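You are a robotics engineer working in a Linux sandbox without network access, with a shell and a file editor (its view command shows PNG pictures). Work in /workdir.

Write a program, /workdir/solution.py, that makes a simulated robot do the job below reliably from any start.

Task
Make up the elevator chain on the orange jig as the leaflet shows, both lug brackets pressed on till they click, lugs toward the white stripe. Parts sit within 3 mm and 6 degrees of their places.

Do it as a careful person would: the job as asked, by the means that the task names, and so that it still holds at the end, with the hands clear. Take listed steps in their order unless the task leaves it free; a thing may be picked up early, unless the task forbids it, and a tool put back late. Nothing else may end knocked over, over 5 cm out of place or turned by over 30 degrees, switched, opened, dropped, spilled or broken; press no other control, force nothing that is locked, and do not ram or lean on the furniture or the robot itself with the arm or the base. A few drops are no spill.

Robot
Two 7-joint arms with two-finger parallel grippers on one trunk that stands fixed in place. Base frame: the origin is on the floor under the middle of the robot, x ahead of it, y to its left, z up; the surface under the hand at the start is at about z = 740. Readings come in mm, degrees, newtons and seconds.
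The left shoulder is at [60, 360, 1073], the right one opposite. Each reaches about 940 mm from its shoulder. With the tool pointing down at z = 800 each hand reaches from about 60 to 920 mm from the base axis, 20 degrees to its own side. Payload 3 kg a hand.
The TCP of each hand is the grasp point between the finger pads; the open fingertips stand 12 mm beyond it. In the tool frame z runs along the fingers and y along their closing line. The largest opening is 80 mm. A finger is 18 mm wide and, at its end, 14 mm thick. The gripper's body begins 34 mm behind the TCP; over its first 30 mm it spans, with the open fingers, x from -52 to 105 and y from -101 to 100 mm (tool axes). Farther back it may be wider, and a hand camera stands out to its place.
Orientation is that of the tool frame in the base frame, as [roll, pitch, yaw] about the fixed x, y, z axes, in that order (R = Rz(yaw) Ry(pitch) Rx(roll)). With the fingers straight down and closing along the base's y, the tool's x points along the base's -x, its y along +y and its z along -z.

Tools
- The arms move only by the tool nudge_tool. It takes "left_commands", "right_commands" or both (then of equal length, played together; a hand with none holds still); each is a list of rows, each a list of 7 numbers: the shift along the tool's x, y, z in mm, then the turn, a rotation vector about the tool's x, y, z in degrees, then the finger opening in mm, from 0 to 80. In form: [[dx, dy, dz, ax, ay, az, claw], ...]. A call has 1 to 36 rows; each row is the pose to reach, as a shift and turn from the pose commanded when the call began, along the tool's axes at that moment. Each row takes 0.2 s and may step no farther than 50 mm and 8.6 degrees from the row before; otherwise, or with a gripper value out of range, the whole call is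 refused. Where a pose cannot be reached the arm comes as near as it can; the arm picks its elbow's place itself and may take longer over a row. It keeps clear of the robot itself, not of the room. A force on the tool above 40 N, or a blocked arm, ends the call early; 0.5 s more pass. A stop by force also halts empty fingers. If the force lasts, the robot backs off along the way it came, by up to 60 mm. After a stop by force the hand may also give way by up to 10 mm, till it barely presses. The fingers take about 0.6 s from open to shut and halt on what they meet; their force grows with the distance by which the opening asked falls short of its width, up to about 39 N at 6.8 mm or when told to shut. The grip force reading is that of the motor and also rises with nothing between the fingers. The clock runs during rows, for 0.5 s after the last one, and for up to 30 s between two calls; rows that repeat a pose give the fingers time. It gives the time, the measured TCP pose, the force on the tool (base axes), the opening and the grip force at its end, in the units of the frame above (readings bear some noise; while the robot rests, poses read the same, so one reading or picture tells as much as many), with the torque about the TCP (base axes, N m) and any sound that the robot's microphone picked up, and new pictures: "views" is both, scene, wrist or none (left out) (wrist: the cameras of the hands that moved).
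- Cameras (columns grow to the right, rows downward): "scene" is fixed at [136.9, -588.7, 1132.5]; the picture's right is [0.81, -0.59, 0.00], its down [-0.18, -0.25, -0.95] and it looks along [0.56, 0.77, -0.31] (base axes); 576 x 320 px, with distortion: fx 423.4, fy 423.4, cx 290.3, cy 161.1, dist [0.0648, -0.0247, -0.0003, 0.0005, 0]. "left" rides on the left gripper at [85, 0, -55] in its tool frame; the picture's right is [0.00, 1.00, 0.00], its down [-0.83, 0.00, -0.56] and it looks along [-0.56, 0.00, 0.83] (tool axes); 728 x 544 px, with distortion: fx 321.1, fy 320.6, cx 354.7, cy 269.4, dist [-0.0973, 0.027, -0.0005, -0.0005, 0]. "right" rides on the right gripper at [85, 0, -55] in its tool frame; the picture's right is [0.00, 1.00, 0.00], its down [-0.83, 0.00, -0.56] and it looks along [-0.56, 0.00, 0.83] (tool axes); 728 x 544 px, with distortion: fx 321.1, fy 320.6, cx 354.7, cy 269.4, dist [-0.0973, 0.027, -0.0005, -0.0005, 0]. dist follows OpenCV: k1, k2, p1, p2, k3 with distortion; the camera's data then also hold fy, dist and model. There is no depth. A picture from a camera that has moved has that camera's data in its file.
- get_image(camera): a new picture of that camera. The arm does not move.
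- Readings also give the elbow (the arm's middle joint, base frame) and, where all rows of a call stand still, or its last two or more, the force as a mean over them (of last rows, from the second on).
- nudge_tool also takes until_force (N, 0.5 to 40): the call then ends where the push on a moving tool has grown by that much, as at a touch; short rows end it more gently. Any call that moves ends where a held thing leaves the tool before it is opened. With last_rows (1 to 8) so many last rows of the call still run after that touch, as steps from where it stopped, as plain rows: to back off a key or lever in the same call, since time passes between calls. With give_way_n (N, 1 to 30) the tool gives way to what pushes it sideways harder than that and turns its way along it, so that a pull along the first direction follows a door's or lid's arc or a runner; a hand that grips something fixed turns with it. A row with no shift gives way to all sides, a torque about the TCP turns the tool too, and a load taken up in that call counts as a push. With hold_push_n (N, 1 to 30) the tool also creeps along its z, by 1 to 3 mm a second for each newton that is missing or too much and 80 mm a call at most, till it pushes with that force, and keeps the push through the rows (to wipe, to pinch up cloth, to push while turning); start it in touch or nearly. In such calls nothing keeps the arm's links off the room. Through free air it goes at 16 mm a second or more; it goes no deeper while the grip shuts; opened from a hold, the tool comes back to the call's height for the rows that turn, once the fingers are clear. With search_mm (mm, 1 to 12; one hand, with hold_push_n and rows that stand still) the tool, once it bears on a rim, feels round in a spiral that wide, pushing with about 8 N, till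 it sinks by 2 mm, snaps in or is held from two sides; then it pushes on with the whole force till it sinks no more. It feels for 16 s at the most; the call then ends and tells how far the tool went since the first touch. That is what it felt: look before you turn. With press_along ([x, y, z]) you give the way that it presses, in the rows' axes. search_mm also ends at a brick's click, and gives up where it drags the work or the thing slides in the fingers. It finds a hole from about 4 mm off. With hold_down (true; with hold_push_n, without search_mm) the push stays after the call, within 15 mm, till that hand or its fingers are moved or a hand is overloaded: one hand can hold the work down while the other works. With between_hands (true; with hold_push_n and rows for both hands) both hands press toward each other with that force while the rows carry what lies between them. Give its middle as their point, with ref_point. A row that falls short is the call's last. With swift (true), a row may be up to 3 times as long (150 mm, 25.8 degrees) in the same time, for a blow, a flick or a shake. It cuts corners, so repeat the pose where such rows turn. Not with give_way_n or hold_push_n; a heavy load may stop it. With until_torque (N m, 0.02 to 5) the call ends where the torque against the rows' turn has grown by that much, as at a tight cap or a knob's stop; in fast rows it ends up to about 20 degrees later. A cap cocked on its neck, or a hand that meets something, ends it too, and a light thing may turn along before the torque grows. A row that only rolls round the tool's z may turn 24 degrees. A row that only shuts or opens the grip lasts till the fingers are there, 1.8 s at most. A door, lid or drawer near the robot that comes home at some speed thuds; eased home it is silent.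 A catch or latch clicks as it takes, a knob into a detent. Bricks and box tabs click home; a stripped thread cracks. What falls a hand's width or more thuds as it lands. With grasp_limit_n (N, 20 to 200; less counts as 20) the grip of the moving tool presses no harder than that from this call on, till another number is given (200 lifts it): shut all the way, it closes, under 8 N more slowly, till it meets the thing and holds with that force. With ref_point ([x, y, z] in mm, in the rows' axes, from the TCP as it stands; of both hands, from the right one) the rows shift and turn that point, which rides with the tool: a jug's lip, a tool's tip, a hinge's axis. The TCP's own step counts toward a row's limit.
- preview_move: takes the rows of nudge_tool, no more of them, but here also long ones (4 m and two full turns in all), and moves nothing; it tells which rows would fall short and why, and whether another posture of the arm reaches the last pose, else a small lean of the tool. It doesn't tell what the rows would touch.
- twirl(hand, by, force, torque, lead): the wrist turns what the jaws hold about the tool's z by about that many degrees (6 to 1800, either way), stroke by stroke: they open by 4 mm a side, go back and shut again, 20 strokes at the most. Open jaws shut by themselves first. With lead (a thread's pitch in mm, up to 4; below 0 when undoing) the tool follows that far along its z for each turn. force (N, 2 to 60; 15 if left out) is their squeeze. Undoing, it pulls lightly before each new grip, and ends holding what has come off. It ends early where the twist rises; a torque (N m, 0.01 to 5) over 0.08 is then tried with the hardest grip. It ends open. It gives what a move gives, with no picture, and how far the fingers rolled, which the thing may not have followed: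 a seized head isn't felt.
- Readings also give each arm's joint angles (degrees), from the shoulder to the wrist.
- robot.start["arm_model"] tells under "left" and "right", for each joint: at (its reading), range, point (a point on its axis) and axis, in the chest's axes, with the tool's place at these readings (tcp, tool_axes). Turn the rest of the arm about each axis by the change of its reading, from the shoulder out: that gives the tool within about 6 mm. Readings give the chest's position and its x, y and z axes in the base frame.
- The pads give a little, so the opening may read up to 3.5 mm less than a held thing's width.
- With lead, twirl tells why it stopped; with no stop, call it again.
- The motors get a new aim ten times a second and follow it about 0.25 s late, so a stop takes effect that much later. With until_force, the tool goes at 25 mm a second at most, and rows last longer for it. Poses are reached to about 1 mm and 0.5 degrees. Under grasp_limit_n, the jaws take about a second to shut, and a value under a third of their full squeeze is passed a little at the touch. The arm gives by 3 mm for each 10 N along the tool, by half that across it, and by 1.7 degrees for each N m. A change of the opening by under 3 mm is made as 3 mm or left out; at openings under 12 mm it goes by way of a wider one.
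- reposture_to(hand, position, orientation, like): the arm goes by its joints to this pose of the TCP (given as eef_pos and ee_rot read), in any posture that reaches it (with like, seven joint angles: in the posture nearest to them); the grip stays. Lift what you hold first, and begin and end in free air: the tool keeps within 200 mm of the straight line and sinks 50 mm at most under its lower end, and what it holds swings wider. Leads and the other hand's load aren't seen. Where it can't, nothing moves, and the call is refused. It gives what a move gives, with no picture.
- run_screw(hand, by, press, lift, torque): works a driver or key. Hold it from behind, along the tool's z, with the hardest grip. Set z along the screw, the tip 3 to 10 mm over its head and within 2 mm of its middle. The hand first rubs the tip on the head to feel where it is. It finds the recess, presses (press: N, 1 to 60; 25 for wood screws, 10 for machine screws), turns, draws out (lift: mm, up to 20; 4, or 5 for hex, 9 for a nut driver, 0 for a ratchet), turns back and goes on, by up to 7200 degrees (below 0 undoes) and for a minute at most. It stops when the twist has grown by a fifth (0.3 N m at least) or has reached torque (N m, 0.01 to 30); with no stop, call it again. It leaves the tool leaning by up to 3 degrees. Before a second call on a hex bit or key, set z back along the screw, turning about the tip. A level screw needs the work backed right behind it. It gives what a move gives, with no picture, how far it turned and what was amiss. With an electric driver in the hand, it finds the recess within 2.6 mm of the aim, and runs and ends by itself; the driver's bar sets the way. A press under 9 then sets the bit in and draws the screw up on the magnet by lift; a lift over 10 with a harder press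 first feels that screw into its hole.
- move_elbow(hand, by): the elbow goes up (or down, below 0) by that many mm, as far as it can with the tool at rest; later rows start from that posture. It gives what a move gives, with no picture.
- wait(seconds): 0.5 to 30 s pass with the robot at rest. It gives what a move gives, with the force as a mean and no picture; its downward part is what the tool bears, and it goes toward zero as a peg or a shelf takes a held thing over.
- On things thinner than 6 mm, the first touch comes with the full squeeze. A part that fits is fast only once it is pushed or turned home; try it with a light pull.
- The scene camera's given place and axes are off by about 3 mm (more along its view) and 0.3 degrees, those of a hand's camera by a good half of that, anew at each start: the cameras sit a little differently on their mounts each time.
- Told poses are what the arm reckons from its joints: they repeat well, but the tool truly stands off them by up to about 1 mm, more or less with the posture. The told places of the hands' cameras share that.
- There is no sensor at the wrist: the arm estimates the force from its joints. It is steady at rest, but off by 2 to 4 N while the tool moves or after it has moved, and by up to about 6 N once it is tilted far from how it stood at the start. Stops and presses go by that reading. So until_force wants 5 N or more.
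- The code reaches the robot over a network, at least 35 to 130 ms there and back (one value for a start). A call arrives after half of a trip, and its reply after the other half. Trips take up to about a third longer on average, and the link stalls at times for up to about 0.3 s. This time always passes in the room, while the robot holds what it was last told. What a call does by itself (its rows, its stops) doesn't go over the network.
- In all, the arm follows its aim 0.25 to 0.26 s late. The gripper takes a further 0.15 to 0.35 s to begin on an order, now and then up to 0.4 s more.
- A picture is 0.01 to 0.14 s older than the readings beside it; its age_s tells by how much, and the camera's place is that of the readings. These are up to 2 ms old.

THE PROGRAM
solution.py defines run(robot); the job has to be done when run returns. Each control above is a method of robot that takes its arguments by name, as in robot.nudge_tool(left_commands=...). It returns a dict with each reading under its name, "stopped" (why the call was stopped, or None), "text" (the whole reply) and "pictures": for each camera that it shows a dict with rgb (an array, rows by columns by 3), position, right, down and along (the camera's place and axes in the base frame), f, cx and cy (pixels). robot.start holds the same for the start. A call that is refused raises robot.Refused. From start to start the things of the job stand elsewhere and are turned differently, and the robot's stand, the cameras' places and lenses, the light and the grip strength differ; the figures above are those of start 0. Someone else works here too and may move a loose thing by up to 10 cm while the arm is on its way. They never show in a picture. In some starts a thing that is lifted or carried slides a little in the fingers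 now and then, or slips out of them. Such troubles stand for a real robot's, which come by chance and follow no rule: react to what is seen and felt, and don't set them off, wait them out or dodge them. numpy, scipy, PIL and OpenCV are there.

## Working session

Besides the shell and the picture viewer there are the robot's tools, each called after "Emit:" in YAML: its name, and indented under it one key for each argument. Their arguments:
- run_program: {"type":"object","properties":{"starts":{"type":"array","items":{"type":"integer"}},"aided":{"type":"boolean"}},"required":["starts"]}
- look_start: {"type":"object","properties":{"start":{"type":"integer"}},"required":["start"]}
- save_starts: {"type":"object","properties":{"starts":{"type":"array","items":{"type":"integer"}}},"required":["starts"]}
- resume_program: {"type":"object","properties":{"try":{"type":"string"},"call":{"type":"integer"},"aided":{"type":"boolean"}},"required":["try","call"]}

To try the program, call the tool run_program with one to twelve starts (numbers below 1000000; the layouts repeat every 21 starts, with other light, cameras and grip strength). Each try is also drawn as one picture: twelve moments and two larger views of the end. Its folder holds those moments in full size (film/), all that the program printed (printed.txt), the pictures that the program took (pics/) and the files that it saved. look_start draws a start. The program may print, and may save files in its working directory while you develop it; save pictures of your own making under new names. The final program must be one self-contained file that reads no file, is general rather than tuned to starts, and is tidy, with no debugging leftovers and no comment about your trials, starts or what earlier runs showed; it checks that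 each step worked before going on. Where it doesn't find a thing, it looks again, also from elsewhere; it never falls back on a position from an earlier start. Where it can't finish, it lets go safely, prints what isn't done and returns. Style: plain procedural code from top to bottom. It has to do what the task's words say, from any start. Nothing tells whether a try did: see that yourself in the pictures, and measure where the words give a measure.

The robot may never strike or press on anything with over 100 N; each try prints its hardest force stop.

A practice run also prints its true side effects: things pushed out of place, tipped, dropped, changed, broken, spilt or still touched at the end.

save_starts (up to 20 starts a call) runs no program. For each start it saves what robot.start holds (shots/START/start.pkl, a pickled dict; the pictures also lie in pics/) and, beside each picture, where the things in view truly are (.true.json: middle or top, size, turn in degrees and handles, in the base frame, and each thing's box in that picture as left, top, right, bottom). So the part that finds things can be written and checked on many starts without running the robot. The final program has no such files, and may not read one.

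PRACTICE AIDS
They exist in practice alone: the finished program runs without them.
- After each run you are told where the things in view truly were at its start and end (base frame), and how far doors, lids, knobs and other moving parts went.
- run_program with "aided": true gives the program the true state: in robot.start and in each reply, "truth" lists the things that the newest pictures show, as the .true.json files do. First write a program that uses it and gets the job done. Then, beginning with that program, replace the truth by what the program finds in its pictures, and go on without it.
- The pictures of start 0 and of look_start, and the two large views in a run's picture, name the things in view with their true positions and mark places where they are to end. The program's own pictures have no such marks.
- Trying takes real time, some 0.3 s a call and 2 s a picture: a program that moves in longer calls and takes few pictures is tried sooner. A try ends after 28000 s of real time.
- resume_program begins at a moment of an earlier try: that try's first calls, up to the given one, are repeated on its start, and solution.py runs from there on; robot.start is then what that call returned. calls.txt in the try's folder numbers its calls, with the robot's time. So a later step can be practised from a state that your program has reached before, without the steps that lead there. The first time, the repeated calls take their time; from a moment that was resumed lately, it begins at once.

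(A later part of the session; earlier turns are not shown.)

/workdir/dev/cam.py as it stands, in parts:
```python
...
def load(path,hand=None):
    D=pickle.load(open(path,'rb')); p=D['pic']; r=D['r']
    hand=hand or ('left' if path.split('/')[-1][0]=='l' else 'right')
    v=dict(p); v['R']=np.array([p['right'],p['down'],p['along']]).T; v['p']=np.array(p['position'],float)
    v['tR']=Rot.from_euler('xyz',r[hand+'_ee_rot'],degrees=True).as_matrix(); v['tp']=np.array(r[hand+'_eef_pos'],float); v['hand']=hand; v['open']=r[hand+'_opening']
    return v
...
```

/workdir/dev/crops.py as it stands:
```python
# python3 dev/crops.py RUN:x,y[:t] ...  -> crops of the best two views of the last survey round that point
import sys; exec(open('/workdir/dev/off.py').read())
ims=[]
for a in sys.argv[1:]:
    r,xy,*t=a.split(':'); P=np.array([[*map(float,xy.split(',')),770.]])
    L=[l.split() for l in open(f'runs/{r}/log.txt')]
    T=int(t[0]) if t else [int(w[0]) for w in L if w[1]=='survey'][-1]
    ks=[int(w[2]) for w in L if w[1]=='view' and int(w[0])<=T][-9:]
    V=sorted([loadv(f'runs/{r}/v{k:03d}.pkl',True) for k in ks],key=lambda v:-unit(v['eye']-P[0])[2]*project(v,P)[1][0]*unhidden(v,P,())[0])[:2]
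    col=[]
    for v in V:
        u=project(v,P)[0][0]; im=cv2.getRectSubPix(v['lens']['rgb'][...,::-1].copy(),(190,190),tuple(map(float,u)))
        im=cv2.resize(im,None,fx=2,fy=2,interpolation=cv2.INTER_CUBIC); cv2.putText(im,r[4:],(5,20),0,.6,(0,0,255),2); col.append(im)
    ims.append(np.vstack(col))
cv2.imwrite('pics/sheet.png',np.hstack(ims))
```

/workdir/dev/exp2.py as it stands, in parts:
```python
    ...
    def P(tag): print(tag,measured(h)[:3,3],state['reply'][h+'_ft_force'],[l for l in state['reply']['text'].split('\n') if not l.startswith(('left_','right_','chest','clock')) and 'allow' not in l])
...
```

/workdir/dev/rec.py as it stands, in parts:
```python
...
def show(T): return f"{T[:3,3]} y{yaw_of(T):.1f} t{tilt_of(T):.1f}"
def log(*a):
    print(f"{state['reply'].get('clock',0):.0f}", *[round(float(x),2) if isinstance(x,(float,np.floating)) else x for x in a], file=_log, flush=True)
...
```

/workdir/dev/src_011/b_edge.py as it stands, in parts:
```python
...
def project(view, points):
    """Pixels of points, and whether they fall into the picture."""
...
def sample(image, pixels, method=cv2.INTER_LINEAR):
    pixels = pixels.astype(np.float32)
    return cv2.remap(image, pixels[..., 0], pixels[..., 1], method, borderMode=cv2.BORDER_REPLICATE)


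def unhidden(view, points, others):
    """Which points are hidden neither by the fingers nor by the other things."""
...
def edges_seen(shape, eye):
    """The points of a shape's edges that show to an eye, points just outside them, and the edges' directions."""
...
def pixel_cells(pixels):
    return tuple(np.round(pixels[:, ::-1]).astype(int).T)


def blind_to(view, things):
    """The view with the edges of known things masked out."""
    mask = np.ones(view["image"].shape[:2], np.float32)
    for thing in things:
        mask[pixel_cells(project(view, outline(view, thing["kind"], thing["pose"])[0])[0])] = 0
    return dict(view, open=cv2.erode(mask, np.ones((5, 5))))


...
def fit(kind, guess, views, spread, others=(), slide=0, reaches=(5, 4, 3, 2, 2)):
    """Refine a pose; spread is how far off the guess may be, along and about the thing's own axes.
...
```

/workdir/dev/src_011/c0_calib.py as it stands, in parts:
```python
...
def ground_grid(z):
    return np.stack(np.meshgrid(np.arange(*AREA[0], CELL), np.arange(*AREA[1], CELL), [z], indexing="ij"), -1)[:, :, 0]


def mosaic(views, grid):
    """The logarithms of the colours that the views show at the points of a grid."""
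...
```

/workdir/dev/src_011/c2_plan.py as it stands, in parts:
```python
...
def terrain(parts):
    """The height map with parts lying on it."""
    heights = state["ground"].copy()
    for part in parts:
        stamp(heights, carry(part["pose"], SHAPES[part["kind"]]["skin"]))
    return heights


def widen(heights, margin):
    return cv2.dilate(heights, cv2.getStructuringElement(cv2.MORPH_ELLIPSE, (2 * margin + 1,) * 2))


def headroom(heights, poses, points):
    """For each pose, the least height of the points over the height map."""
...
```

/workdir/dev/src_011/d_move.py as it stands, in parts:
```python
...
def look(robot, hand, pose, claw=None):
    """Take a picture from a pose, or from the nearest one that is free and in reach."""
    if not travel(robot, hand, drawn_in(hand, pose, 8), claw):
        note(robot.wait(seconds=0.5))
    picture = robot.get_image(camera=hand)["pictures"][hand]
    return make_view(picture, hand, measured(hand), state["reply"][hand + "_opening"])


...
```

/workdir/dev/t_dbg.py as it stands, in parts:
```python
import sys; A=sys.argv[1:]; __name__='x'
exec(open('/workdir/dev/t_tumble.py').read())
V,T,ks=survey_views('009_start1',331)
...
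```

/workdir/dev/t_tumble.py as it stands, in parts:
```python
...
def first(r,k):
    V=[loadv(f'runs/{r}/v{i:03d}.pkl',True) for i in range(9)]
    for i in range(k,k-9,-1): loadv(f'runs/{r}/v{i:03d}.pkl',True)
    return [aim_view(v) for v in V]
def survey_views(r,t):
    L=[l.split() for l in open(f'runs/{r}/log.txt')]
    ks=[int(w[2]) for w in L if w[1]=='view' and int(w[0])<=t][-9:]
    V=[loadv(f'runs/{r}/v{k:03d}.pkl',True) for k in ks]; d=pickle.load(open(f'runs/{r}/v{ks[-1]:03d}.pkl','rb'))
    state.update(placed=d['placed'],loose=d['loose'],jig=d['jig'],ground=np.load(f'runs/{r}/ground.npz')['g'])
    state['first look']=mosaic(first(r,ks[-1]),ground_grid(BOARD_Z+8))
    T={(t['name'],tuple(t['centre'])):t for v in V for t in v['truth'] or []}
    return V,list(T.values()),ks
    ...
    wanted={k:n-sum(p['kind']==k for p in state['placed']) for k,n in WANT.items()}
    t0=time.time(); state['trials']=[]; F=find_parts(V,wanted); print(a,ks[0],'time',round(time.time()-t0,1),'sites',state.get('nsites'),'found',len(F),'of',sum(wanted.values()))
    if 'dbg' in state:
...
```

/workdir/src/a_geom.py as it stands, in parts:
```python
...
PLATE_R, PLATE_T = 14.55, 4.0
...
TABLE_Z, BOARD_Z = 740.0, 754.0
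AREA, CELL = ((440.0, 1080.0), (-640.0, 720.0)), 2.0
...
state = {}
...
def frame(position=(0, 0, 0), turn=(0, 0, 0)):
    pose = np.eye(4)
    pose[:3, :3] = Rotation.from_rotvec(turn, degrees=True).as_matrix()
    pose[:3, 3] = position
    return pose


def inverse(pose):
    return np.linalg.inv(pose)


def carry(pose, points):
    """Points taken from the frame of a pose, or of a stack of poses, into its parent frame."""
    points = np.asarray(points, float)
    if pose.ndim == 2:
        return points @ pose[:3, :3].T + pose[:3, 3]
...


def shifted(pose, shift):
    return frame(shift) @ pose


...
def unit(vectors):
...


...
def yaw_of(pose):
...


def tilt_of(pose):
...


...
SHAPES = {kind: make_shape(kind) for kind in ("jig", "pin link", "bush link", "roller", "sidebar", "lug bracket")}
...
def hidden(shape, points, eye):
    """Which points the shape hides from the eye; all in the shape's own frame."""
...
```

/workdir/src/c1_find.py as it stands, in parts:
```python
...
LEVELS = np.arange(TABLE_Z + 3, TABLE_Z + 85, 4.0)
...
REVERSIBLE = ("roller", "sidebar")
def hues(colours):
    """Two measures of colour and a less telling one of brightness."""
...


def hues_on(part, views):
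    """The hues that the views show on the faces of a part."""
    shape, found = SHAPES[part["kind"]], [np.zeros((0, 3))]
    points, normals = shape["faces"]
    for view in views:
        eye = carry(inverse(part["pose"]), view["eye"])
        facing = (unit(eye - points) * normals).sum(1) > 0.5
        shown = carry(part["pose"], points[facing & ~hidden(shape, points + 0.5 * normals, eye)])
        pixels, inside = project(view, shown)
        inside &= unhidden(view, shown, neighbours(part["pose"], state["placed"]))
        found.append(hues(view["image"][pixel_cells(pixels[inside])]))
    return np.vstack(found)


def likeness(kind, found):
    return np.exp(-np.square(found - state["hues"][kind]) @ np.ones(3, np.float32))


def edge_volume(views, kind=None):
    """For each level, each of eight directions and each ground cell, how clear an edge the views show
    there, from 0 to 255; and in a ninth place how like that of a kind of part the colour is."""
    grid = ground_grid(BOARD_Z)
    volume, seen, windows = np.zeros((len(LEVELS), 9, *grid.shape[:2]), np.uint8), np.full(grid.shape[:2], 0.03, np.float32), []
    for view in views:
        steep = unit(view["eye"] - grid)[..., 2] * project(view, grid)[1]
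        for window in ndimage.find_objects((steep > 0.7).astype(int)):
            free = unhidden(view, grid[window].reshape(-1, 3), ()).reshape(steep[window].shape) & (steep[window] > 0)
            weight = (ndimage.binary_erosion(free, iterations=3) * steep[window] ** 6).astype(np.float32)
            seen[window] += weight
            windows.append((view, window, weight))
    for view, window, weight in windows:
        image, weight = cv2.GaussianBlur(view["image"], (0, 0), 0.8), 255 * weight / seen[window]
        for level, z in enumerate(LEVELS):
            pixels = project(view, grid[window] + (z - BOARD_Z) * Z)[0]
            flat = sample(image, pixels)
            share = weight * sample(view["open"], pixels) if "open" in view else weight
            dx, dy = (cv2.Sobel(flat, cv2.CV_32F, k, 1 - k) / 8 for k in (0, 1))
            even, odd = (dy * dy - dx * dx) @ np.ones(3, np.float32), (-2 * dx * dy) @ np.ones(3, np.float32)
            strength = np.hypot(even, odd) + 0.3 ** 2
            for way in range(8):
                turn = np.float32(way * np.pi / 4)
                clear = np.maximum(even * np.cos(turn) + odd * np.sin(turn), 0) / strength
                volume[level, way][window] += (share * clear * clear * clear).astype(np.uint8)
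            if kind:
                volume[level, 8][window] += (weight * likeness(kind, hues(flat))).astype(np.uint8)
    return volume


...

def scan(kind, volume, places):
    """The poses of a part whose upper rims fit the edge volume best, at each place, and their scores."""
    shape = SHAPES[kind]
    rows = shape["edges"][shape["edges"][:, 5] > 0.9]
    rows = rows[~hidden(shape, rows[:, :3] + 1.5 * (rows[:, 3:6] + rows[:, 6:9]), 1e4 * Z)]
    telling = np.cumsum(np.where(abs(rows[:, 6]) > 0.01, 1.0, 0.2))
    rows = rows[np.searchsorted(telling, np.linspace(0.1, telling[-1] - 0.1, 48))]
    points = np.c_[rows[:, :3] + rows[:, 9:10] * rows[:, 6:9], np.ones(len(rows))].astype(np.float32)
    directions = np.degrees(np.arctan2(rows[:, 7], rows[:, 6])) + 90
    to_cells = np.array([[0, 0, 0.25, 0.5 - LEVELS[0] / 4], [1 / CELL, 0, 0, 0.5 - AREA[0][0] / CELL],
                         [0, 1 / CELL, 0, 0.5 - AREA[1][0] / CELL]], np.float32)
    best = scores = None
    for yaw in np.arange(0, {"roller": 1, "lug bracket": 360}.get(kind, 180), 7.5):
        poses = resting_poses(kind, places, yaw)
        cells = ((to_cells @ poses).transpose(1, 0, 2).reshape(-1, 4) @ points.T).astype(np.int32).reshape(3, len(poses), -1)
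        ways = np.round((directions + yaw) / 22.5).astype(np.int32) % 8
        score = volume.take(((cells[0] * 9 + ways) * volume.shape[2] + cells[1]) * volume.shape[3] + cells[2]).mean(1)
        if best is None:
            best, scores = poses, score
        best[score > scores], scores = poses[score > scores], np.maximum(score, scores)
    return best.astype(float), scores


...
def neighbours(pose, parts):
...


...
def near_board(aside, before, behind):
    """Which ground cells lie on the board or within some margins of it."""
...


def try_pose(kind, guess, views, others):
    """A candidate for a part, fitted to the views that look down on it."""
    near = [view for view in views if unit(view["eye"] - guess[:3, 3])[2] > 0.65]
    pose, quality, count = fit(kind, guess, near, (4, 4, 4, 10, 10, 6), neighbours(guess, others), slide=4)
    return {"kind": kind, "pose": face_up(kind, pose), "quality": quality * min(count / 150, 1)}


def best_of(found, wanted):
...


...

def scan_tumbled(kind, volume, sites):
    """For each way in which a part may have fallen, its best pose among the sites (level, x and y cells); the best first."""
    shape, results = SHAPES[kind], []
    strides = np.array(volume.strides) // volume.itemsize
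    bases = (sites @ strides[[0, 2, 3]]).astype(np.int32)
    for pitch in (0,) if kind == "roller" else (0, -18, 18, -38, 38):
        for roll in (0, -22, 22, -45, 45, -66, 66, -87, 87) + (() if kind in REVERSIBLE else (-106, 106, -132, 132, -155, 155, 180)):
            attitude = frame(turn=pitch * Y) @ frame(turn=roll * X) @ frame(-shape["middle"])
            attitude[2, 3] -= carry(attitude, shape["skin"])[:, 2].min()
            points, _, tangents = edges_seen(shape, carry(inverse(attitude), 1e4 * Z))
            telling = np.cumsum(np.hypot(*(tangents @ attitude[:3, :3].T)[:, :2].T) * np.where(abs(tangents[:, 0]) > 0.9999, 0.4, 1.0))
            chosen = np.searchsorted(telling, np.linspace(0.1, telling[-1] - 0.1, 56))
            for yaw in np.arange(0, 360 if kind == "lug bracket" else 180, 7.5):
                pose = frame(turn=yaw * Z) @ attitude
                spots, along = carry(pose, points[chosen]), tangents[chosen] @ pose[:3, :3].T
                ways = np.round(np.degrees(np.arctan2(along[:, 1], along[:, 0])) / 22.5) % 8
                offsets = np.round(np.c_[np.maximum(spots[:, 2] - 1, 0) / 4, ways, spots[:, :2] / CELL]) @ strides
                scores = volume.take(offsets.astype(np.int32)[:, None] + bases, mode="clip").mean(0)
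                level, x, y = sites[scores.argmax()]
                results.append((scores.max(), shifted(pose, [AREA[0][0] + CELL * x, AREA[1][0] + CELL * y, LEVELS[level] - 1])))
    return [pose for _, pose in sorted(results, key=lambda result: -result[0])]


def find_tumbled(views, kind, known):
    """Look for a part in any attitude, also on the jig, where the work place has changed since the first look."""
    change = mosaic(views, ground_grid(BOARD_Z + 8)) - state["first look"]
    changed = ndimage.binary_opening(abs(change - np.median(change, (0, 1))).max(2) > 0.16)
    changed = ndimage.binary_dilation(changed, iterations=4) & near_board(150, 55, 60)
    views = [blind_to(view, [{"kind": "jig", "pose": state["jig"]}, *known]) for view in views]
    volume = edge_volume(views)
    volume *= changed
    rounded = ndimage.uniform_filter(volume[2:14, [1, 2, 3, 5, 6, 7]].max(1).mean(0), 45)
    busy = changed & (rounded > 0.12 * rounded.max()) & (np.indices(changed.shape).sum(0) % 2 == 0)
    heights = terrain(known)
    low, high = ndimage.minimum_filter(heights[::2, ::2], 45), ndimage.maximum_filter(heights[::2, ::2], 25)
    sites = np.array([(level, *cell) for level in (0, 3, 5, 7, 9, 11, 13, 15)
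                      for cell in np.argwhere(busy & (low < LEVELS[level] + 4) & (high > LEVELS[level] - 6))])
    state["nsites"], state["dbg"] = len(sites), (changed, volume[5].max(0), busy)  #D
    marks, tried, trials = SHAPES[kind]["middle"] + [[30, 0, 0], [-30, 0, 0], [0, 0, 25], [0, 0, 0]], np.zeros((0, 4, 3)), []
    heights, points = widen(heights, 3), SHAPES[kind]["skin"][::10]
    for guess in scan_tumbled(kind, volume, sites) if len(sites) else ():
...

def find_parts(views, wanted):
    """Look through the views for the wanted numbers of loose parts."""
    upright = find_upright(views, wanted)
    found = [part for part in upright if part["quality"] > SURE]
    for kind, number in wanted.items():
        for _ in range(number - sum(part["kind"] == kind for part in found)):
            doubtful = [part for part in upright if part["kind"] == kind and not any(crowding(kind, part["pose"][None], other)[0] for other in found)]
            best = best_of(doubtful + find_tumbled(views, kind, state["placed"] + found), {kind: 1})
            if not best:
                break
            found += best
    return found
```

View /workdir/pics/sheet.png

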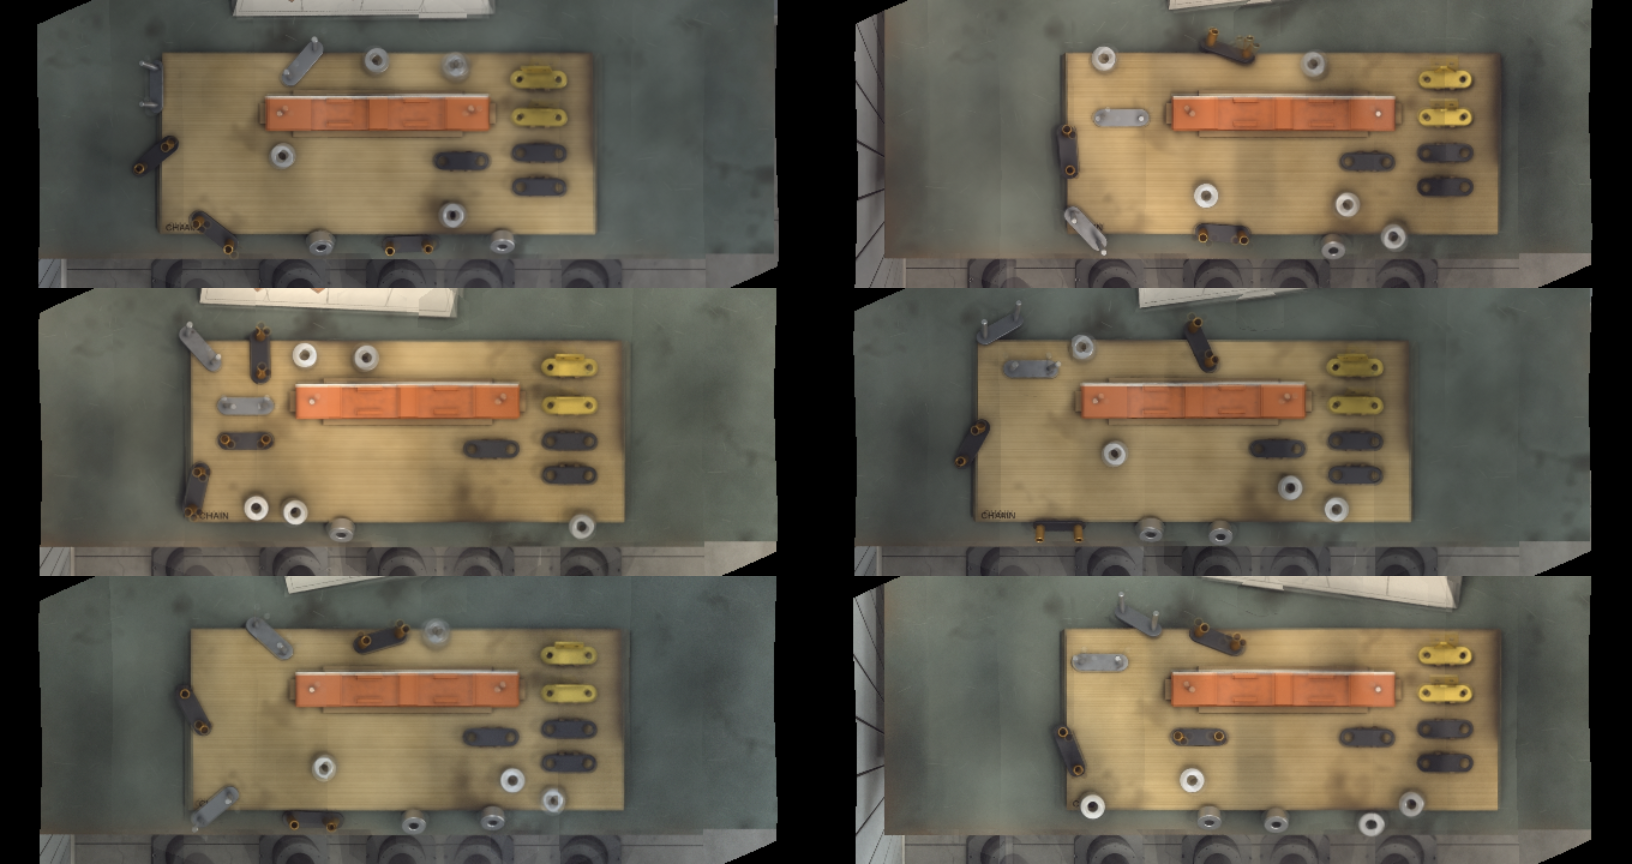

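```bash
cd /workdir; python3 - <<'EOF'
import re
p='src/c1_find.py'; s=open(p).read()
s=s.replace('''    return np.exp(-np.square(found - state["hues"][kind]) @ np.ones(3, np.float32))
''','''    """How like those of a kind of part some hues are, from 0 to 1."""
    return np.exp(-np.square(found - state["hues"].get(kind, found)) @ np.ones(3, np.float32))
''')
old=s[s.index('def scan_tumbled'):s.index('def find_parts')]
new='''def scan_tumbled(kind, volume, sites):
    """For each way in which a part may have fallen, its best pose among the sites (level, x and y cells); the best first."""
    shape, results = SHAPES[kind], []
    strides = np.array(volume.strides)
    bases = (sites @ strides[[0, 2, 3]]).astype(np.int32)
    for pitch in (0,) if kind == "roller" else (0, -18, 18, -38, 38):
        for roll in (0, -22, 22, -45, 45, -66, 66, -87, 87) + (() if kind in REVERSIBLE else (-106, 106, -132, 132, -155, 155, 180)):
            attitude = frame(turn=pitch * Y) @ frame(turn=roll * X) @ frame(-shape["middle"])
            attitude[2, 3] -= carry(attitude, shape["skin"])[:, 2].min()
            eye = carry(inverse(attitude), 1e4 * Z)
            points, _, tangents = edges_seen(shape, eye)
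            telling = np.hypot(*(tangents @ attitude[:3, :3].T)[:, :2].T) * np.where(abs(tangents[:, 0]) > 0.9999, 0.4, 1.0)
            chosen, faces = spread_over(telling, 56), faces_seen(shape, eye)
            faces = faces[spread_over(np.ones(len(faces)), 14)]
            for yaw in np.arange(0, 360 if kind == "lug bracket" else 180, 7.5):
                pose = frame(turn=yaw * Z) @ attitude
                spots, along = carry(pose, np.vstack([points[chosen], faces])), tangents[chosen] @ pose[:3, :3].T
                ways = np.r_[np.round(np.degrees(np.arctan2(along[:, 1], along[:, 0])) / 22.5) % 8, [8] * len(faces)]
                offsets = np.round(np.c_[np.maximum(spots[:, 2] - 1, 0) / 4, ways, spots[:, :2] / CELL]) @ strides
                values = volume.take(offsets.astype(np.int32)[:, None] + bases, mode="clip")
                scores = values[:len(chosen)].mean(0) * np.minimum(values[len(chosen):].mean(0), 130)
                level, x, y = sites[scores.argmax()]
                results.append((scores.max(), shifted(pose, [AREA[0][0] + CELL * x, AREA[1][0] + CELL * y, LEVELS[level] - 1])))
    return [pose for _, pose in sorted(results, key=lambda result: -result[0])]


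def try_tumbled(kind, guess, views, others):
    """A candidate for a fallen part, which must also have the right colour."""
    part = try_pose(kind, guess, views, others)
    alike = likeness(kind, hues_on(part, views_down_on(guess, views)))
    return dict(part, quality=part["quality"] * min(2 * alike.sum() / (len(alike) + 1), 1))


def find_tumbled(views, kind, known):
    """Look for a part in any attitude, also on the jig, where the work place has changed since the first look."""
    change = mosaic(views, ground_grid(BOARD_Z + 8)) - state["first look"]
    changed = ndimage.binary_opening(abs(change - np.median(change, (0, 1))).max(2) > 0.16)
    changed = ndimage.binary_dilation(changed, iterations=4) & near_board(150, 55, 60)
    views = [blind_to(view, [{"kind": "jig", "pose": state["jig"]}, *known]) for view in views]
    volume = edge_volume(views, kind)
    volume *= changed
    rounded = ndimage.uniform_filter(volume[2:14, [1, 2, 3, 5, 6, 7]].max(1).mean(0), 45)
    busy = changed & (rounded > 0.12 * rounded.max()) & (np.indices(changed.shape).sum(0) % 2 == 0)
    heights = terrain(known)
    low, high = ndimage.minimum_filter(heights[::2, ::2], 45), ndimage.maximum_filter(heights[::2, ::2], 25)
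    sites = np.array([(level, *cell) for level in (0, 3, 5, 7, 9, 11, 13, 15)
                      for cell in np.argwhere(busy & (low < LEVELS[level] + 4) & (high > LEVELS[level] - 6))])
    state["nsites"], state["dbg"] = len(sites), (changed, volume[5, :8].max(0) / 255, busy)  #D
    marks, tried, trials = SHAPES[kind]["middle"] + [[30, 0, 0], [-30, 0, 0], [0, 0, 25], [0, 0, 0]], np.zeros((0, 4, 3)), []
    heights, points = widen(heights, 3), SHAPES[kind]["skin"][::10]
    for guess in scan_tumbled(kind, volume, sites) if len(sites) else ():
        gaps = np.linalg.norm(tried - carry(guess, marks), axis=2)
        if headroom(heights, guess, points) < 6 and (gaps.max(1) > 8).all() and (gaps[:, 2:].max(1) < 16).sum() < 6:
            tried = np.vstack([tried, [carry(guess, marks)]])
            trials.append(try_tumbled(kind, guess, views, known))
            if len(trials) > 90 or trials[-1]["quality"] > 0.66:
                break
    state["trials"] = list(trials)  #D
    trials = [try_tumbled(kind, trial["pose"], views, known) for trial in best_of(trials, {kind: 6})]
    return best_of([trial for trial in trials if trial["quality"] > 0.45 and headroom(heights, trial["pose"], points) < 3], {kind: 1})


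'''
s=s.replace(old,new)
old=s[s.index('def hues_on'):s.index('def likeness')]
new='''def faces_seen(shape, eye):
    """Points on the faces that a shape turns to an eye."""
    points, normals = shape["faces"]
    return points[((unit(eye - points) * normals).sum(1) > 0.5) & ~hidden(shape, points + 0.5 * normals, eye)]


def views_down_on(pose, views):
    return [view for view in views if unit(view["eye"] - pose[:3, 3])[2] > 0.65]


def hues_on(part, views):
    """The hues that the views show on the faces of a part."""
    found = [np.zeros((0, 3))]
    for view in views:
        points = carry(part["pose"], faces_seen(SHAPES[part["kind"]], carry(inverse(part["pose"]), view["eye"])))
        pixels, inside = project(view, points)
        inside &= unhidden(view, points, neighbours(part["pose"], state["placed"]))
        found.append(hues(view["image"][pixel_cells(pixels[inside])]))
    return np.vstack(found)


def learn_hues(views):
    for kind in {part["kind"] for part in state["loose"]}:
        found = [hues_on(part, views_down_on(part["pose"], views)) for part in state["loose"] if part["kind"] == kind]
        state["hues"][kind] = np.median(np.vstack(found), 0).astype(np.float32)


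'''
s=s.replace(old,new)
s=s.replace('''    near = [view for view in views if unit(view["eye"] - guess[:3, 3])[2] > 0.65]
    pose, quality, count = fit(kind, guess, near, (4''','''    pose, quality, count = fit(kind, guess, views_down_on(guess, views), (4''')
s=s.replace('''    telling = np.cumsum(np.where(abs(rows[:, 6]) > 0.01, 1.0, 0.2))
    rows = rows[np.searchsorted(telling, np.linspace(0.1, telling[-1] - 0.1, 48))]
''','''    rows = rows[spread_over(np.where(abs(rows[:, 6]) > 0.01, 1.0, 0.2), 48)]
''')
s=s.replace('''def scan(kind, volume, places):''','''def spread_over(weights, count):
    """A number of indices, lying the closer the greater the weights are."""
    return np.searchsorted(np.cumsum(weights), np.linspace(0.1, weights.sum() - 0.1, count))


def scan(kind, volume, places):''')
open(p,'w').write(s)
p='dev/t_tumble.py'; s=open(p).read()
s=s.replace("""    state['first look']=mosaic(first(r,ks[-1]),ground_grid(BOARD_Z+8))
""","""    F=first(r,ks[-1]); state['first look']=mosaic(F,ground_grid(BOARD_Z+8))
    state.update(hues={},placed=[],loose=pickle.load(open(f'runs/{r}/c00.pkl','rb'))['loose']); learn_hues(F); state.update(placed=d['placed'],loose=d['loose'])
""")
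open(p,'w').write(s)
EOF
export OMP_NUM_THREADS=1
(python3 dev/t_tumble.py 009_start1@331 009_start1@609 009_start4@234 009_start4@502 > /tmp/a.txt 2>&1 &  python3 dev/t_tumble.py 011_start21@765 011_start22@483 011_start28@971 011_start30@446 > /tmp/b.txt 2>&1; wait); cat /tmp/a.txt /tmp/b.txt
```

```text
009_start1@331 39 time 50.2 sites 22196 found 13 of 13
   bush link [734.24 -65.62 780.53] yaw 89.9 tilt 149.7 0.74 bush link [727.0, -65.0, 769.0] 149 [ 0.51 -0.57 -0.  ]
   trials [(0.74, 0, 149)] [0]
009_start1@609 74 time 61.9 sites 22248 found 12 of 12
   bush link [731.75 -66.46 774.96] yaw 90.3 tilt 125.2 0.62 bush link [720.0, -67.0, 767.0] 125 [0.84 0.52 0.27]
   trials [(0.62, 1, 125)] [13]
009_start4@234 31 time 43.0 sites 12677 found 14 of 14
   bush link [841.78 220.68 769.27] yaw 107.1 tilt 107.4 0.47 bush link [830.0, 217.0, 765.0] 108 [-0.41 -0.02  0.29]
   trials [(0.47, 0, 107)] [1]
009_start4@502 68 time 51.5 sites 18715 found 12 of 12
   bush link [842.25 220.62 768.72] yaw 107.1 tilt 107.1 0.47 bush link [830.0, 217.0, 765.0] 108 [ 0.05 -0.12 -0.22]
   trials [(0.47, 0, 106)] [1]
011_start21@765 117 time 62.9 sites 41847 found 3 of 3
   sidebar [706.04 457.71 764.72] yaw 0.0 tilt 70.3 0.58 chain roller [770.0, 248.0, 783.0] 0 [-63.97 207.82 -17.6 ]
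   trials [(0.52, 221, 70), (0.59, 218, 69), (0.52, 213, 69), (0.46, 227, 69), (0.49, 17, 29), (0.47, 13, 33), (0.54, 9, 15)] [24, 25, 31, 35, 60, 73, 77]
011_start22@483 61 time 70.4 sites 23715 found 11 of 12
   bush link [ 702.88 -186.51  781.37] yaw 98.3 tilt 151.1 0.67 bush link [710.0, -186.0, 769.0] 149 [-0.73  0.39  0.68]
   trials [] []
011_start28@971 136 time 54.2 sites 34796 found 4 of 4
   sidebar [ 687.67 -183.41  760.62] yaw 88.2 tilt 14.4 0.68 inner sidebar [687.0, -183.0, 763.0] 14 [ 0.22 -0.19 -0.45]
   trials [(0.49, 34, 81), (0.51, 3, 12), (0.65, 0, 13), (0.58, 2, 14), (0.55, 4, 16), (0.57, 0, 6), (0.52, 4, 14), (0.46, 8, 17), (0.55, 1, 16), (0.47, 27, 81)] [1, 9, 10, 12, 16, 18, 23, 29, 47, 49]
011_start30@446 56 time 46.8 sites 20285 found 12 of 12
   bush link [ 728.93 -155.76  780.49] yaw 98.9 tilt 150.4 0.69 bush link [722.0, -157.0, 769.0] 149 [ 0.43  0.2  -0.12]
   trials [(0.69, 0, 150)] [0]
```

```bash
cd /workdir; export OMP_NUM_THREADS=1; python3 dev/crops.py 011_start21:777,-60:765 011_start21:706,457:765 009_start4:830,217:234 011_start22:710,-186:483; grep -E "^(76[0-9]|83[0-9]|48[0-9]) survey" runs/011_start21/log.txt runs/011_start22/log.txt | cut -c1-700
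```

```text
runs/011_start21/log.txt:765 survey [('lug', 763, -181, 766, 0, 0.64), ('lug', 825, -181, 766, 0, 0.59), ('sid', 706, 458, 765, 70, 0.58)]
runs/011_start21/log.txt:833 survey [('lug', 763, -181, 766, 0, 0.66), ('lug', 825, -181, 766, 0, 0.59), ('sid', 748, 150, 775, 84, 0.59)]
runs/011_start22/log.txt:483 survey [('rol', 858, 237, 754, 0, 0.68), ('rol', 548, -143, 748, 21, 0.68), ('rol', 569, -247, 754, 0, 0.66), ('rol', 620, -165, 754, 0, 0.66), ('rol', 849, -113, 754, 0, 0.66), ('rol', 634, 69, 754, 0, 0.66), ('sid', 648, -330, 766, 0, 0.68), ('sid', 704, -330, 766, 0, 0.66), ('lug', 763, -330, 766, 0, 0.65), ('lug', 825, -330, 766, 0, 0.64), ('bus', 703, -187, 781, 151, 0.67), ('sid', 568, 33, 749, 69, 0.6)]
```

View /workdir/pics/sheet.png

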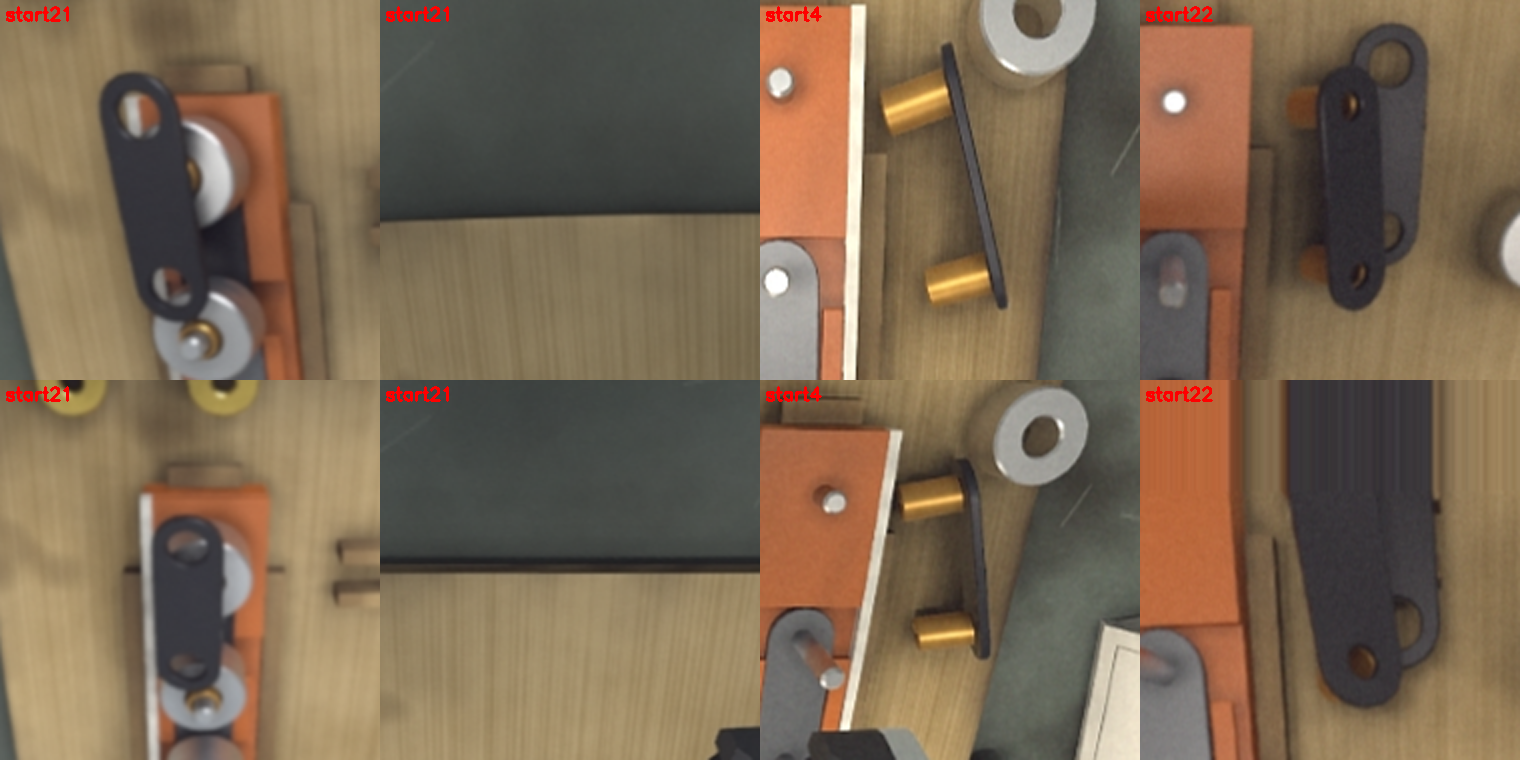

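```bash
cd /workdir; export OMP_NUM_THREADS=1; cat > /tmp/t.py <<'EOF'
__name__='x'
exec(open('/workdir/dev/t_tumble.py').read())
V,T,ks=survey_views('011_start21',765)
print([t for t in T if 'side' in t['name']])
known=state['placed']+[p for p in state['loose'] if p['kind']=='lug bracket']
views=[blind_to(view, [{"kind": "jig", "pose": state["jig"]}, *known]) for view in V]
t=[t for t in T if 'side' in t['name'] and t['centre'][1]<-40 and t['centre'][0]>750][0]
for roll in (0,15,-15):
  for pitch in (0,10,-10):
    g=frame(t['centre'],t['yaw']*Z)@frame(turn=pitch*Y)@frame(turn=roll*X)@frame(-2*Z)
    p=try_pose('sidebar',g,views,known); p2=try_pose('sidebar',p['pose'],V,known); print(roll,pitch,show(p['pose']),round(p['quality'],2),show(p2['pose']),round(p2['quality'],2),likeness('sidebar',hues_on(p,views_down_on(g,V))).mean())
_st=scan_tumbled
def scan_tumbled(*a):
    t0=time.time(); R=_st(*a); print('scan',time.time()-t0)
    print([(i,np.round(P[:3,3]-t['centre']).astype(int).tolist(),int(yaw_of(P)),int(tilt_of(P))) for i,P in enumerate(R) if np.linalg.norm(P[:3,3]-t['centre'])<25][:25]); return R
t0=time.time(); find_tumbled(V,'sidebar',known); print(time.time()-t0)
EOF
python3 /tmp/t.py
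```

```text
[{'name': 'inner sidebar', 'centre': [777.0, -60.0, 799.0], 'size': [92.0, 29.0, 4.0], 'yaw': -90.0, 'tilt': 7, 'foot_top_z': [792.0, 805.0]}, {'name': 'inner sidebar', 'centre': [770.0, 90.0, 795.0], 'size': [92.0, 29.0, 4.0], 'yaw': -92.0, 'tilt': 0, 'foot_top_z': [793.0, 797.0]}, {'name': 'inner sidebar', 'centre': [771.0, 217.0, 795.0], 'size': [92.0, 29.0, 4.0], 'yaw': -90.0, 'tilt': 0, 'foot_top_z': [793.0, 797.0]}]
0 0 [777.14 -60.29 796.34] yaw -90.1 tilt 6.9 0.67 [777.14 -60.27 796.39] yaw -90.0 tilt 6.7 0.68 0.8129175700547856
0 10 [777.03 -60.14 796.67] yaw -89.9 tilt 6.7 0.65 [777.13 -60.27 796.41] yaw -90.0 tilt 6.8 0.68 0.8101568922514435
0 -10 [777.23 -60.27 796.16] yaw -90.4 tilt 7.2 0.66 [777.14 -60.27 796.4 ] yaw -90.0 tilt 6.8 0.68 0.816666201091673
15 0 [777.11 -60.27 796.34] yaw -90.2 tilt 6.4 0.67 [777.14 -60.27 796.4 ] yaw -90.1 tilt 6.8 0.68 0.8120163607490869
15 10 [777.19 -59.79 796.59] yaw -89.7 tilt 1.6 0.47 [777.14 -60.27 796.4 ] yaw -90.0 tilt 6.7 0.68 0.7875627765666673
15 -10 [777.32 -60.34 795.95] yaw -90.6 tilt 6.9 0.66 [777.14 -60.27 796.4 ] yaw -90.0 tilt 6.8 0.68 0.81541145757815
-15 0 [777.12 -60.16 796.42] yaw -90.1 tilt 7.6 0.67 [777.13 -60.27 796.41] yaw -90.1 tilt 6.8 0.68 0.811887044084264
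-15 10 [775.77 -59.77 799.19] yaw -87.0 tilt 7.0 0.52 [777.13 -60.27 796.42] yaw -90.0 tilt 6.9 0.68 0.7647748798702434
-15 -10 [777.12 -60.17 796.41] yaw -90.2 tilt 7.7 0.67 [777.14 -60.27 796.39] yaw -90.0 tilt 6.8 0.68 0.8118447002462383
scan 14.92503571510315
[(77, [13, 4, -6], 105, 67), (85, [15, -2, -8], 97, 65), (89, [10, -1, -20], 105, 28), (92, [10, -3, -16], 82, 47), (97, [6, -7, -12], 82, 28), (103, [4, 0, -11], 97, 45), (117, [17, -12, -14], 75, 67), (124, [11, 2, -16], 97, 65), (133, [8, 0, -8], 82, 21), (146, [9, 0, -14], 97, 67), (153, [11, 0, -21], 97, 0), (154, [16, -7, -8], 89, 43), (161, [6, -2, -16], 89, 47), (168, [4, -5, -12], 89, 28), (169, [14, 0, -20], 97, 28), (172, [13, -12, -5], 59, 56), (180, [5, 0, -6], 82, 67), (182, [5, -1, -7], 97, 17), (184, [15, -10, -13], 112, 56), (190, [-3, -3, -15], 97, 17), (205, [17, -7, -15], 59, 17), (206, [10, 2, -11], 82, 45), (215, [4, -11, -5], 119, 56), (222, [-2, -2, -12], 97, 28), (225, [5, -1, -20], 112, 28)]
24.9970383644104
```

```bash
cd /workdir; export OMP_NUM_THREADS=1; cat > /tmp/t.py <<'EOF'
__name__='x'
exec(open('/workdir/dev/t_tumble.py').read())
V,T,ks=survey_views('011_start21',765)
known=state['placed']+[p for p in state['loose'] if p['kind']=='lug bracket']
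def scan_tumbled(kind,volume,sites):
    c=np.array([(777-440)//2,(-60+640)//2]); print(sites[(abs(sites[:,1:]-c)<2).all(1)])
    w=(slice(c[0]-35,c[0]+35),slice(c[1]-40,c[1]+40))
    im=np.vstack([np.hstack([volume[l,:8].max(0)[w] for l in (8,10,12,13,14,15,16)]),np.hstack([volume[l,8][w] for l in (8,10,12,13,14,15,16)])])
    cv2.imwrite('pics/sheet.png',cv2.resize(im,None,fx=3,fy=3,interpolation=0)); return []
find_tumbled(V,'sidebar',known)
EOF
python3 /tmp/t.py
```

```text
[[  3 167 289]
 [  3 167 291]
 [  3 168 290]
 [  3 169 289]
 [  3 169 291]
 [  5 167 289]
 [  5 167 291]
 [  5 168 290]
 [  5 169 289]
 [  5 169 291]
 [  7 167 289]
 [  7 167 291]
 [  7 168 290]
 [  7 169 289]
 [  7 169 291]
 [  9 167 289]
 [  9 167 291]
 [  9 168 290]
 [  9 169 289]
 [  9 169 291]
 [ 11 167 289]
 [ 11 167 291]
 [ 11 168 290]
 [ 11 169 289]
 [ 11 169 291]
 [ 13 167 289]
 [ 13 167 291]
 [ 13 168 290]
 [ 13 169 289]
 [ 13 169 291]]
```

View /workdir/pics/sheet.png

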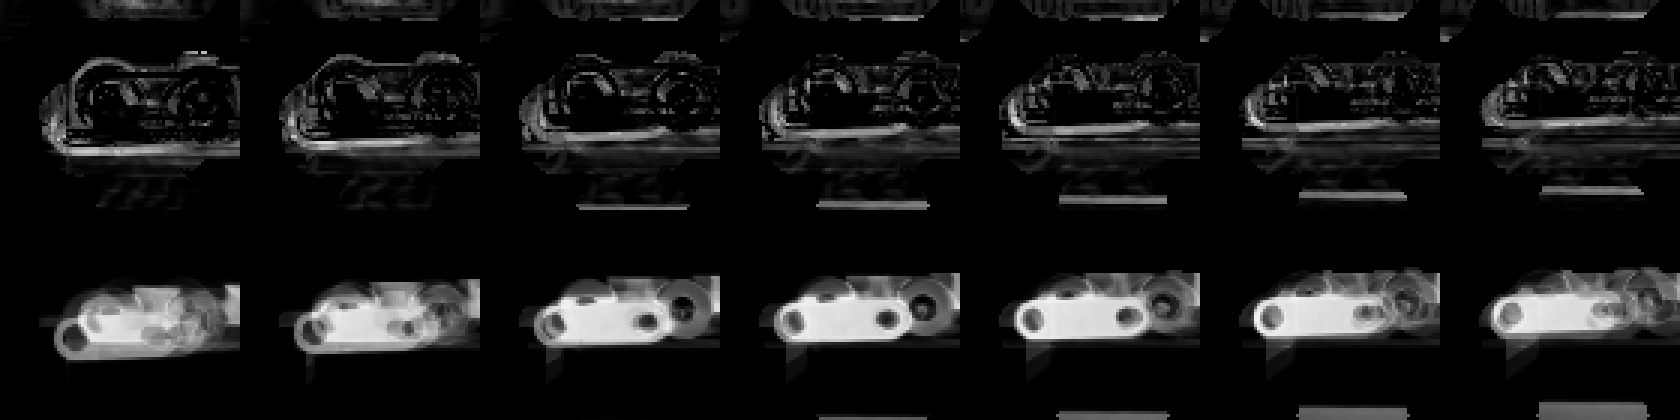

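```bash
cd /workdir; export OMP_NUM_THREADS=1; python3 - <<'EOF'
p='src/c1_find.py'; s=open(p).read()
old=s[s.index('def hues_on'):s.index('def edge_volume')]
new='''def hues_on(part, views):
    """The hues that the views show on the faces of a part, and whether each is from its plate."""
    found, on_plate = [np.zeros((0, 3))], []
    for view in views_down_on(part["pose"], views):
        faces = faces_seen(SHAPES[part["kind"]], carry(inverse(part["pose"]), view["eye"]))
        pixels, inside = project(view, carry(part["pose"], faces))
        inside &= unhidden(view, carry(part["pose"], faces), neighbours(part["pose"], state["placed"]))
        found.append(hues(view["image"][pixel_cells(pixels[inside])]))
        on_plate += list(faces[inside, 2] <= PLATE_T)
    return np.vstack(found), np.array(on_plate, bool)


def learn_hues(views):
    """Note for each kind of part the hues of its plate and of the rest."""
    for kind in {part["kind"] for part in state["loose"]}:
        found, on_plate = map(np.concatenate, zip(*[hues_on(part, views) for part in state["loose"] if part["kind"] == kind]))
        state["hues"][kind] = [np.median(found[some], 0).astype(np.float32) for some in (on_plate, ~on_plate) if some.sum() > 20]


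def likeness(kind, found):
    """How like those of a kind of part some hues are, from 0 to 1."""
    return np.exp(-np.min([np.square(found - known) @ np.ones(3, np.float32) for known in state["hues"].get(kind) or [found]], 0))


'''
s=s.replace(old,new)
s=s.replace('''hues_on(part, views_down_on(guess, views)))''','''hues_on(part, views)[0])''')
s=s.replace('''weight * sample(view["open"], pixels) if''','''weight * (0.45 + 0.55 * sample(view["open"], pixels)) if''')
s=s.replace('''    volume *= changed
''','''    volume *= changed
    likely = np.any([np.linalg.norm((ground_grid(0) - place)[..., :2], axis=2) < 130 for place in state["mishaps"]], 0)
    volume[:, :8] >>= np.uint8(1) - likely
''')
open(p,'w').write(s)
p='dev/t_tumble.py'; s=open(p).read()
s=s.replace("""    state.update(hues={},""","""    state['mishaps']=[np.array(l.split('[')[-1].strip()[:-1].split(),float) for l in open(f'runs/{r}/log.txt') if 'SETBACK' in l and int(l.split()[0])<t] if 'start' in r and int(r[:3])>=11 else []
    state.update(hues={},""")
s=s.replace("print(a,ks[0]","print(a,{k[:3]:np.round(v,1).tolist() for k,v in state['hues'].items()} if 0 else '',ks[0]")
open(p,'w').write(s)
EOF
(python3 dev/t_tumble.py 009_start1@331 009_start1@609 009_start4@234 009_start4@502 > /tmp/a.txt 2>&1 &  python3 dev/t_tumble.py 011_start21@765 011_start22@483 011_start28@971 011_start30@446 > /tmp/b.txt 2>&1; wait); cat /tmp/a.txt /tmp/b.txt
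```

```text
009_start1@331  39 time 47.2 sites 22029 found 13 of 13
   bush link [734.24 -65.62 780.53] yaw 89.9 tilt 149.7 0.74 bush link [727.0, -65.0, 769.0] 149 [ 0.51 -0.57 -0.  ]
   trials [(0.74, 0, 149)] [0]
009_start1@609  74 time 46.6 sites 21823 found 12 of 12
   bush link [731.75 -66.46 774.96] yaw 90.3 tilt 125.2 0.71 bush link [720.0, -67.0, 767.0] 125 [0.84 0.52 0.27]
   trials [(0.45, 10, 104), (0.71, 1, 125)] [2, 4]
009_start4@234  31 time 40.4 sites 12959 found 14 of 14
   bush link [841.8  220.69 769.26] yaw 107.1 tilt 107.3 0.72 bush link [830.0, 217.0, 765.0] 108 [-0.4  -0.02  0.29]
   trials [(0.73, 0, 107)] [0]
009_start4@502  68 time 52.0 sites 18812 found 12 of 12
   bush link [842.29 220.64 768.7 ] yaw 107.2 tilt 107.0 0.72 bush link [830.0, 217.0, 765.0] 108 [ 0.08 -0.11 -0.2 ]
   trials [(0.72, 0, 106)] [0]
011_start21@765  117 time 57.9 sites 37950 found 3 of 3
   sidebar [777.12 -60.26 796.34] yaw 89.8 tilt 7.1 0.67 inner sidebar [777.0, -60.0, 799.0] 7 [ 0.33 -0.12 -0.68]
   trials [(0.66, 1, 6), (0.47, 13, 33), (0.54, 9, 15), (0.53, 8, 14), (0.49, 5, 5), (0.47, 18, 14)] [10, 30, 31, 41, 51, 70]
011_start22@483  61 time 65.3 sites 21957 found 12 of 12
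   bush link [ 702.88 -186.51  781.37] yaw 98.3 tilt 151.1 0.67 bush link [710.0, -186.0, 769.0] 149 [-0.73  0.39  0.68]
   sidebar [ 689.26 -200.56  766.12] yaw 92.8 tilt 1.9 0.69 inner sidebar [689.0, -201.0, 768.0] 0 [0.2  0.44 0.12]
   trials [(0.6, 1, 10)] [88]
011_start28@971  136 time 59.2 sites 31353 found 4 of 4
   sidebar [ 687.67 -183.41  760.62] yaw 88.2 tilt 14.4 0.68 inner sidebar [687.0, -183.0, 763.0] 14 [ 0.22 -0.19 -0.45]
   trials [(0.49, 34, 81), (0.51, 3, 12), (0.65, 0, 13), (0.58, 2, 14), (0.55, 4, 16), (0.57, 0, 6), (0.52, 4, 14), (0.46, 8, 17), (0.55, 1, 16), (0.47, 27, 81)] [0, 5, 6, 8, 11, 13, 17, 21, 35, 36]
011_start30@446  56 time 41.2 sites 17746 found 12 of 12
   bush link [ 728.93 -155.76  780.49] yaw 98.9 tilt 150.4 0.69 bush link [722.0, -157.0, 769.0] 149 [ 0.43  0.2  -0.12]
   trials [(0.69, 0, 150)] [0]
```

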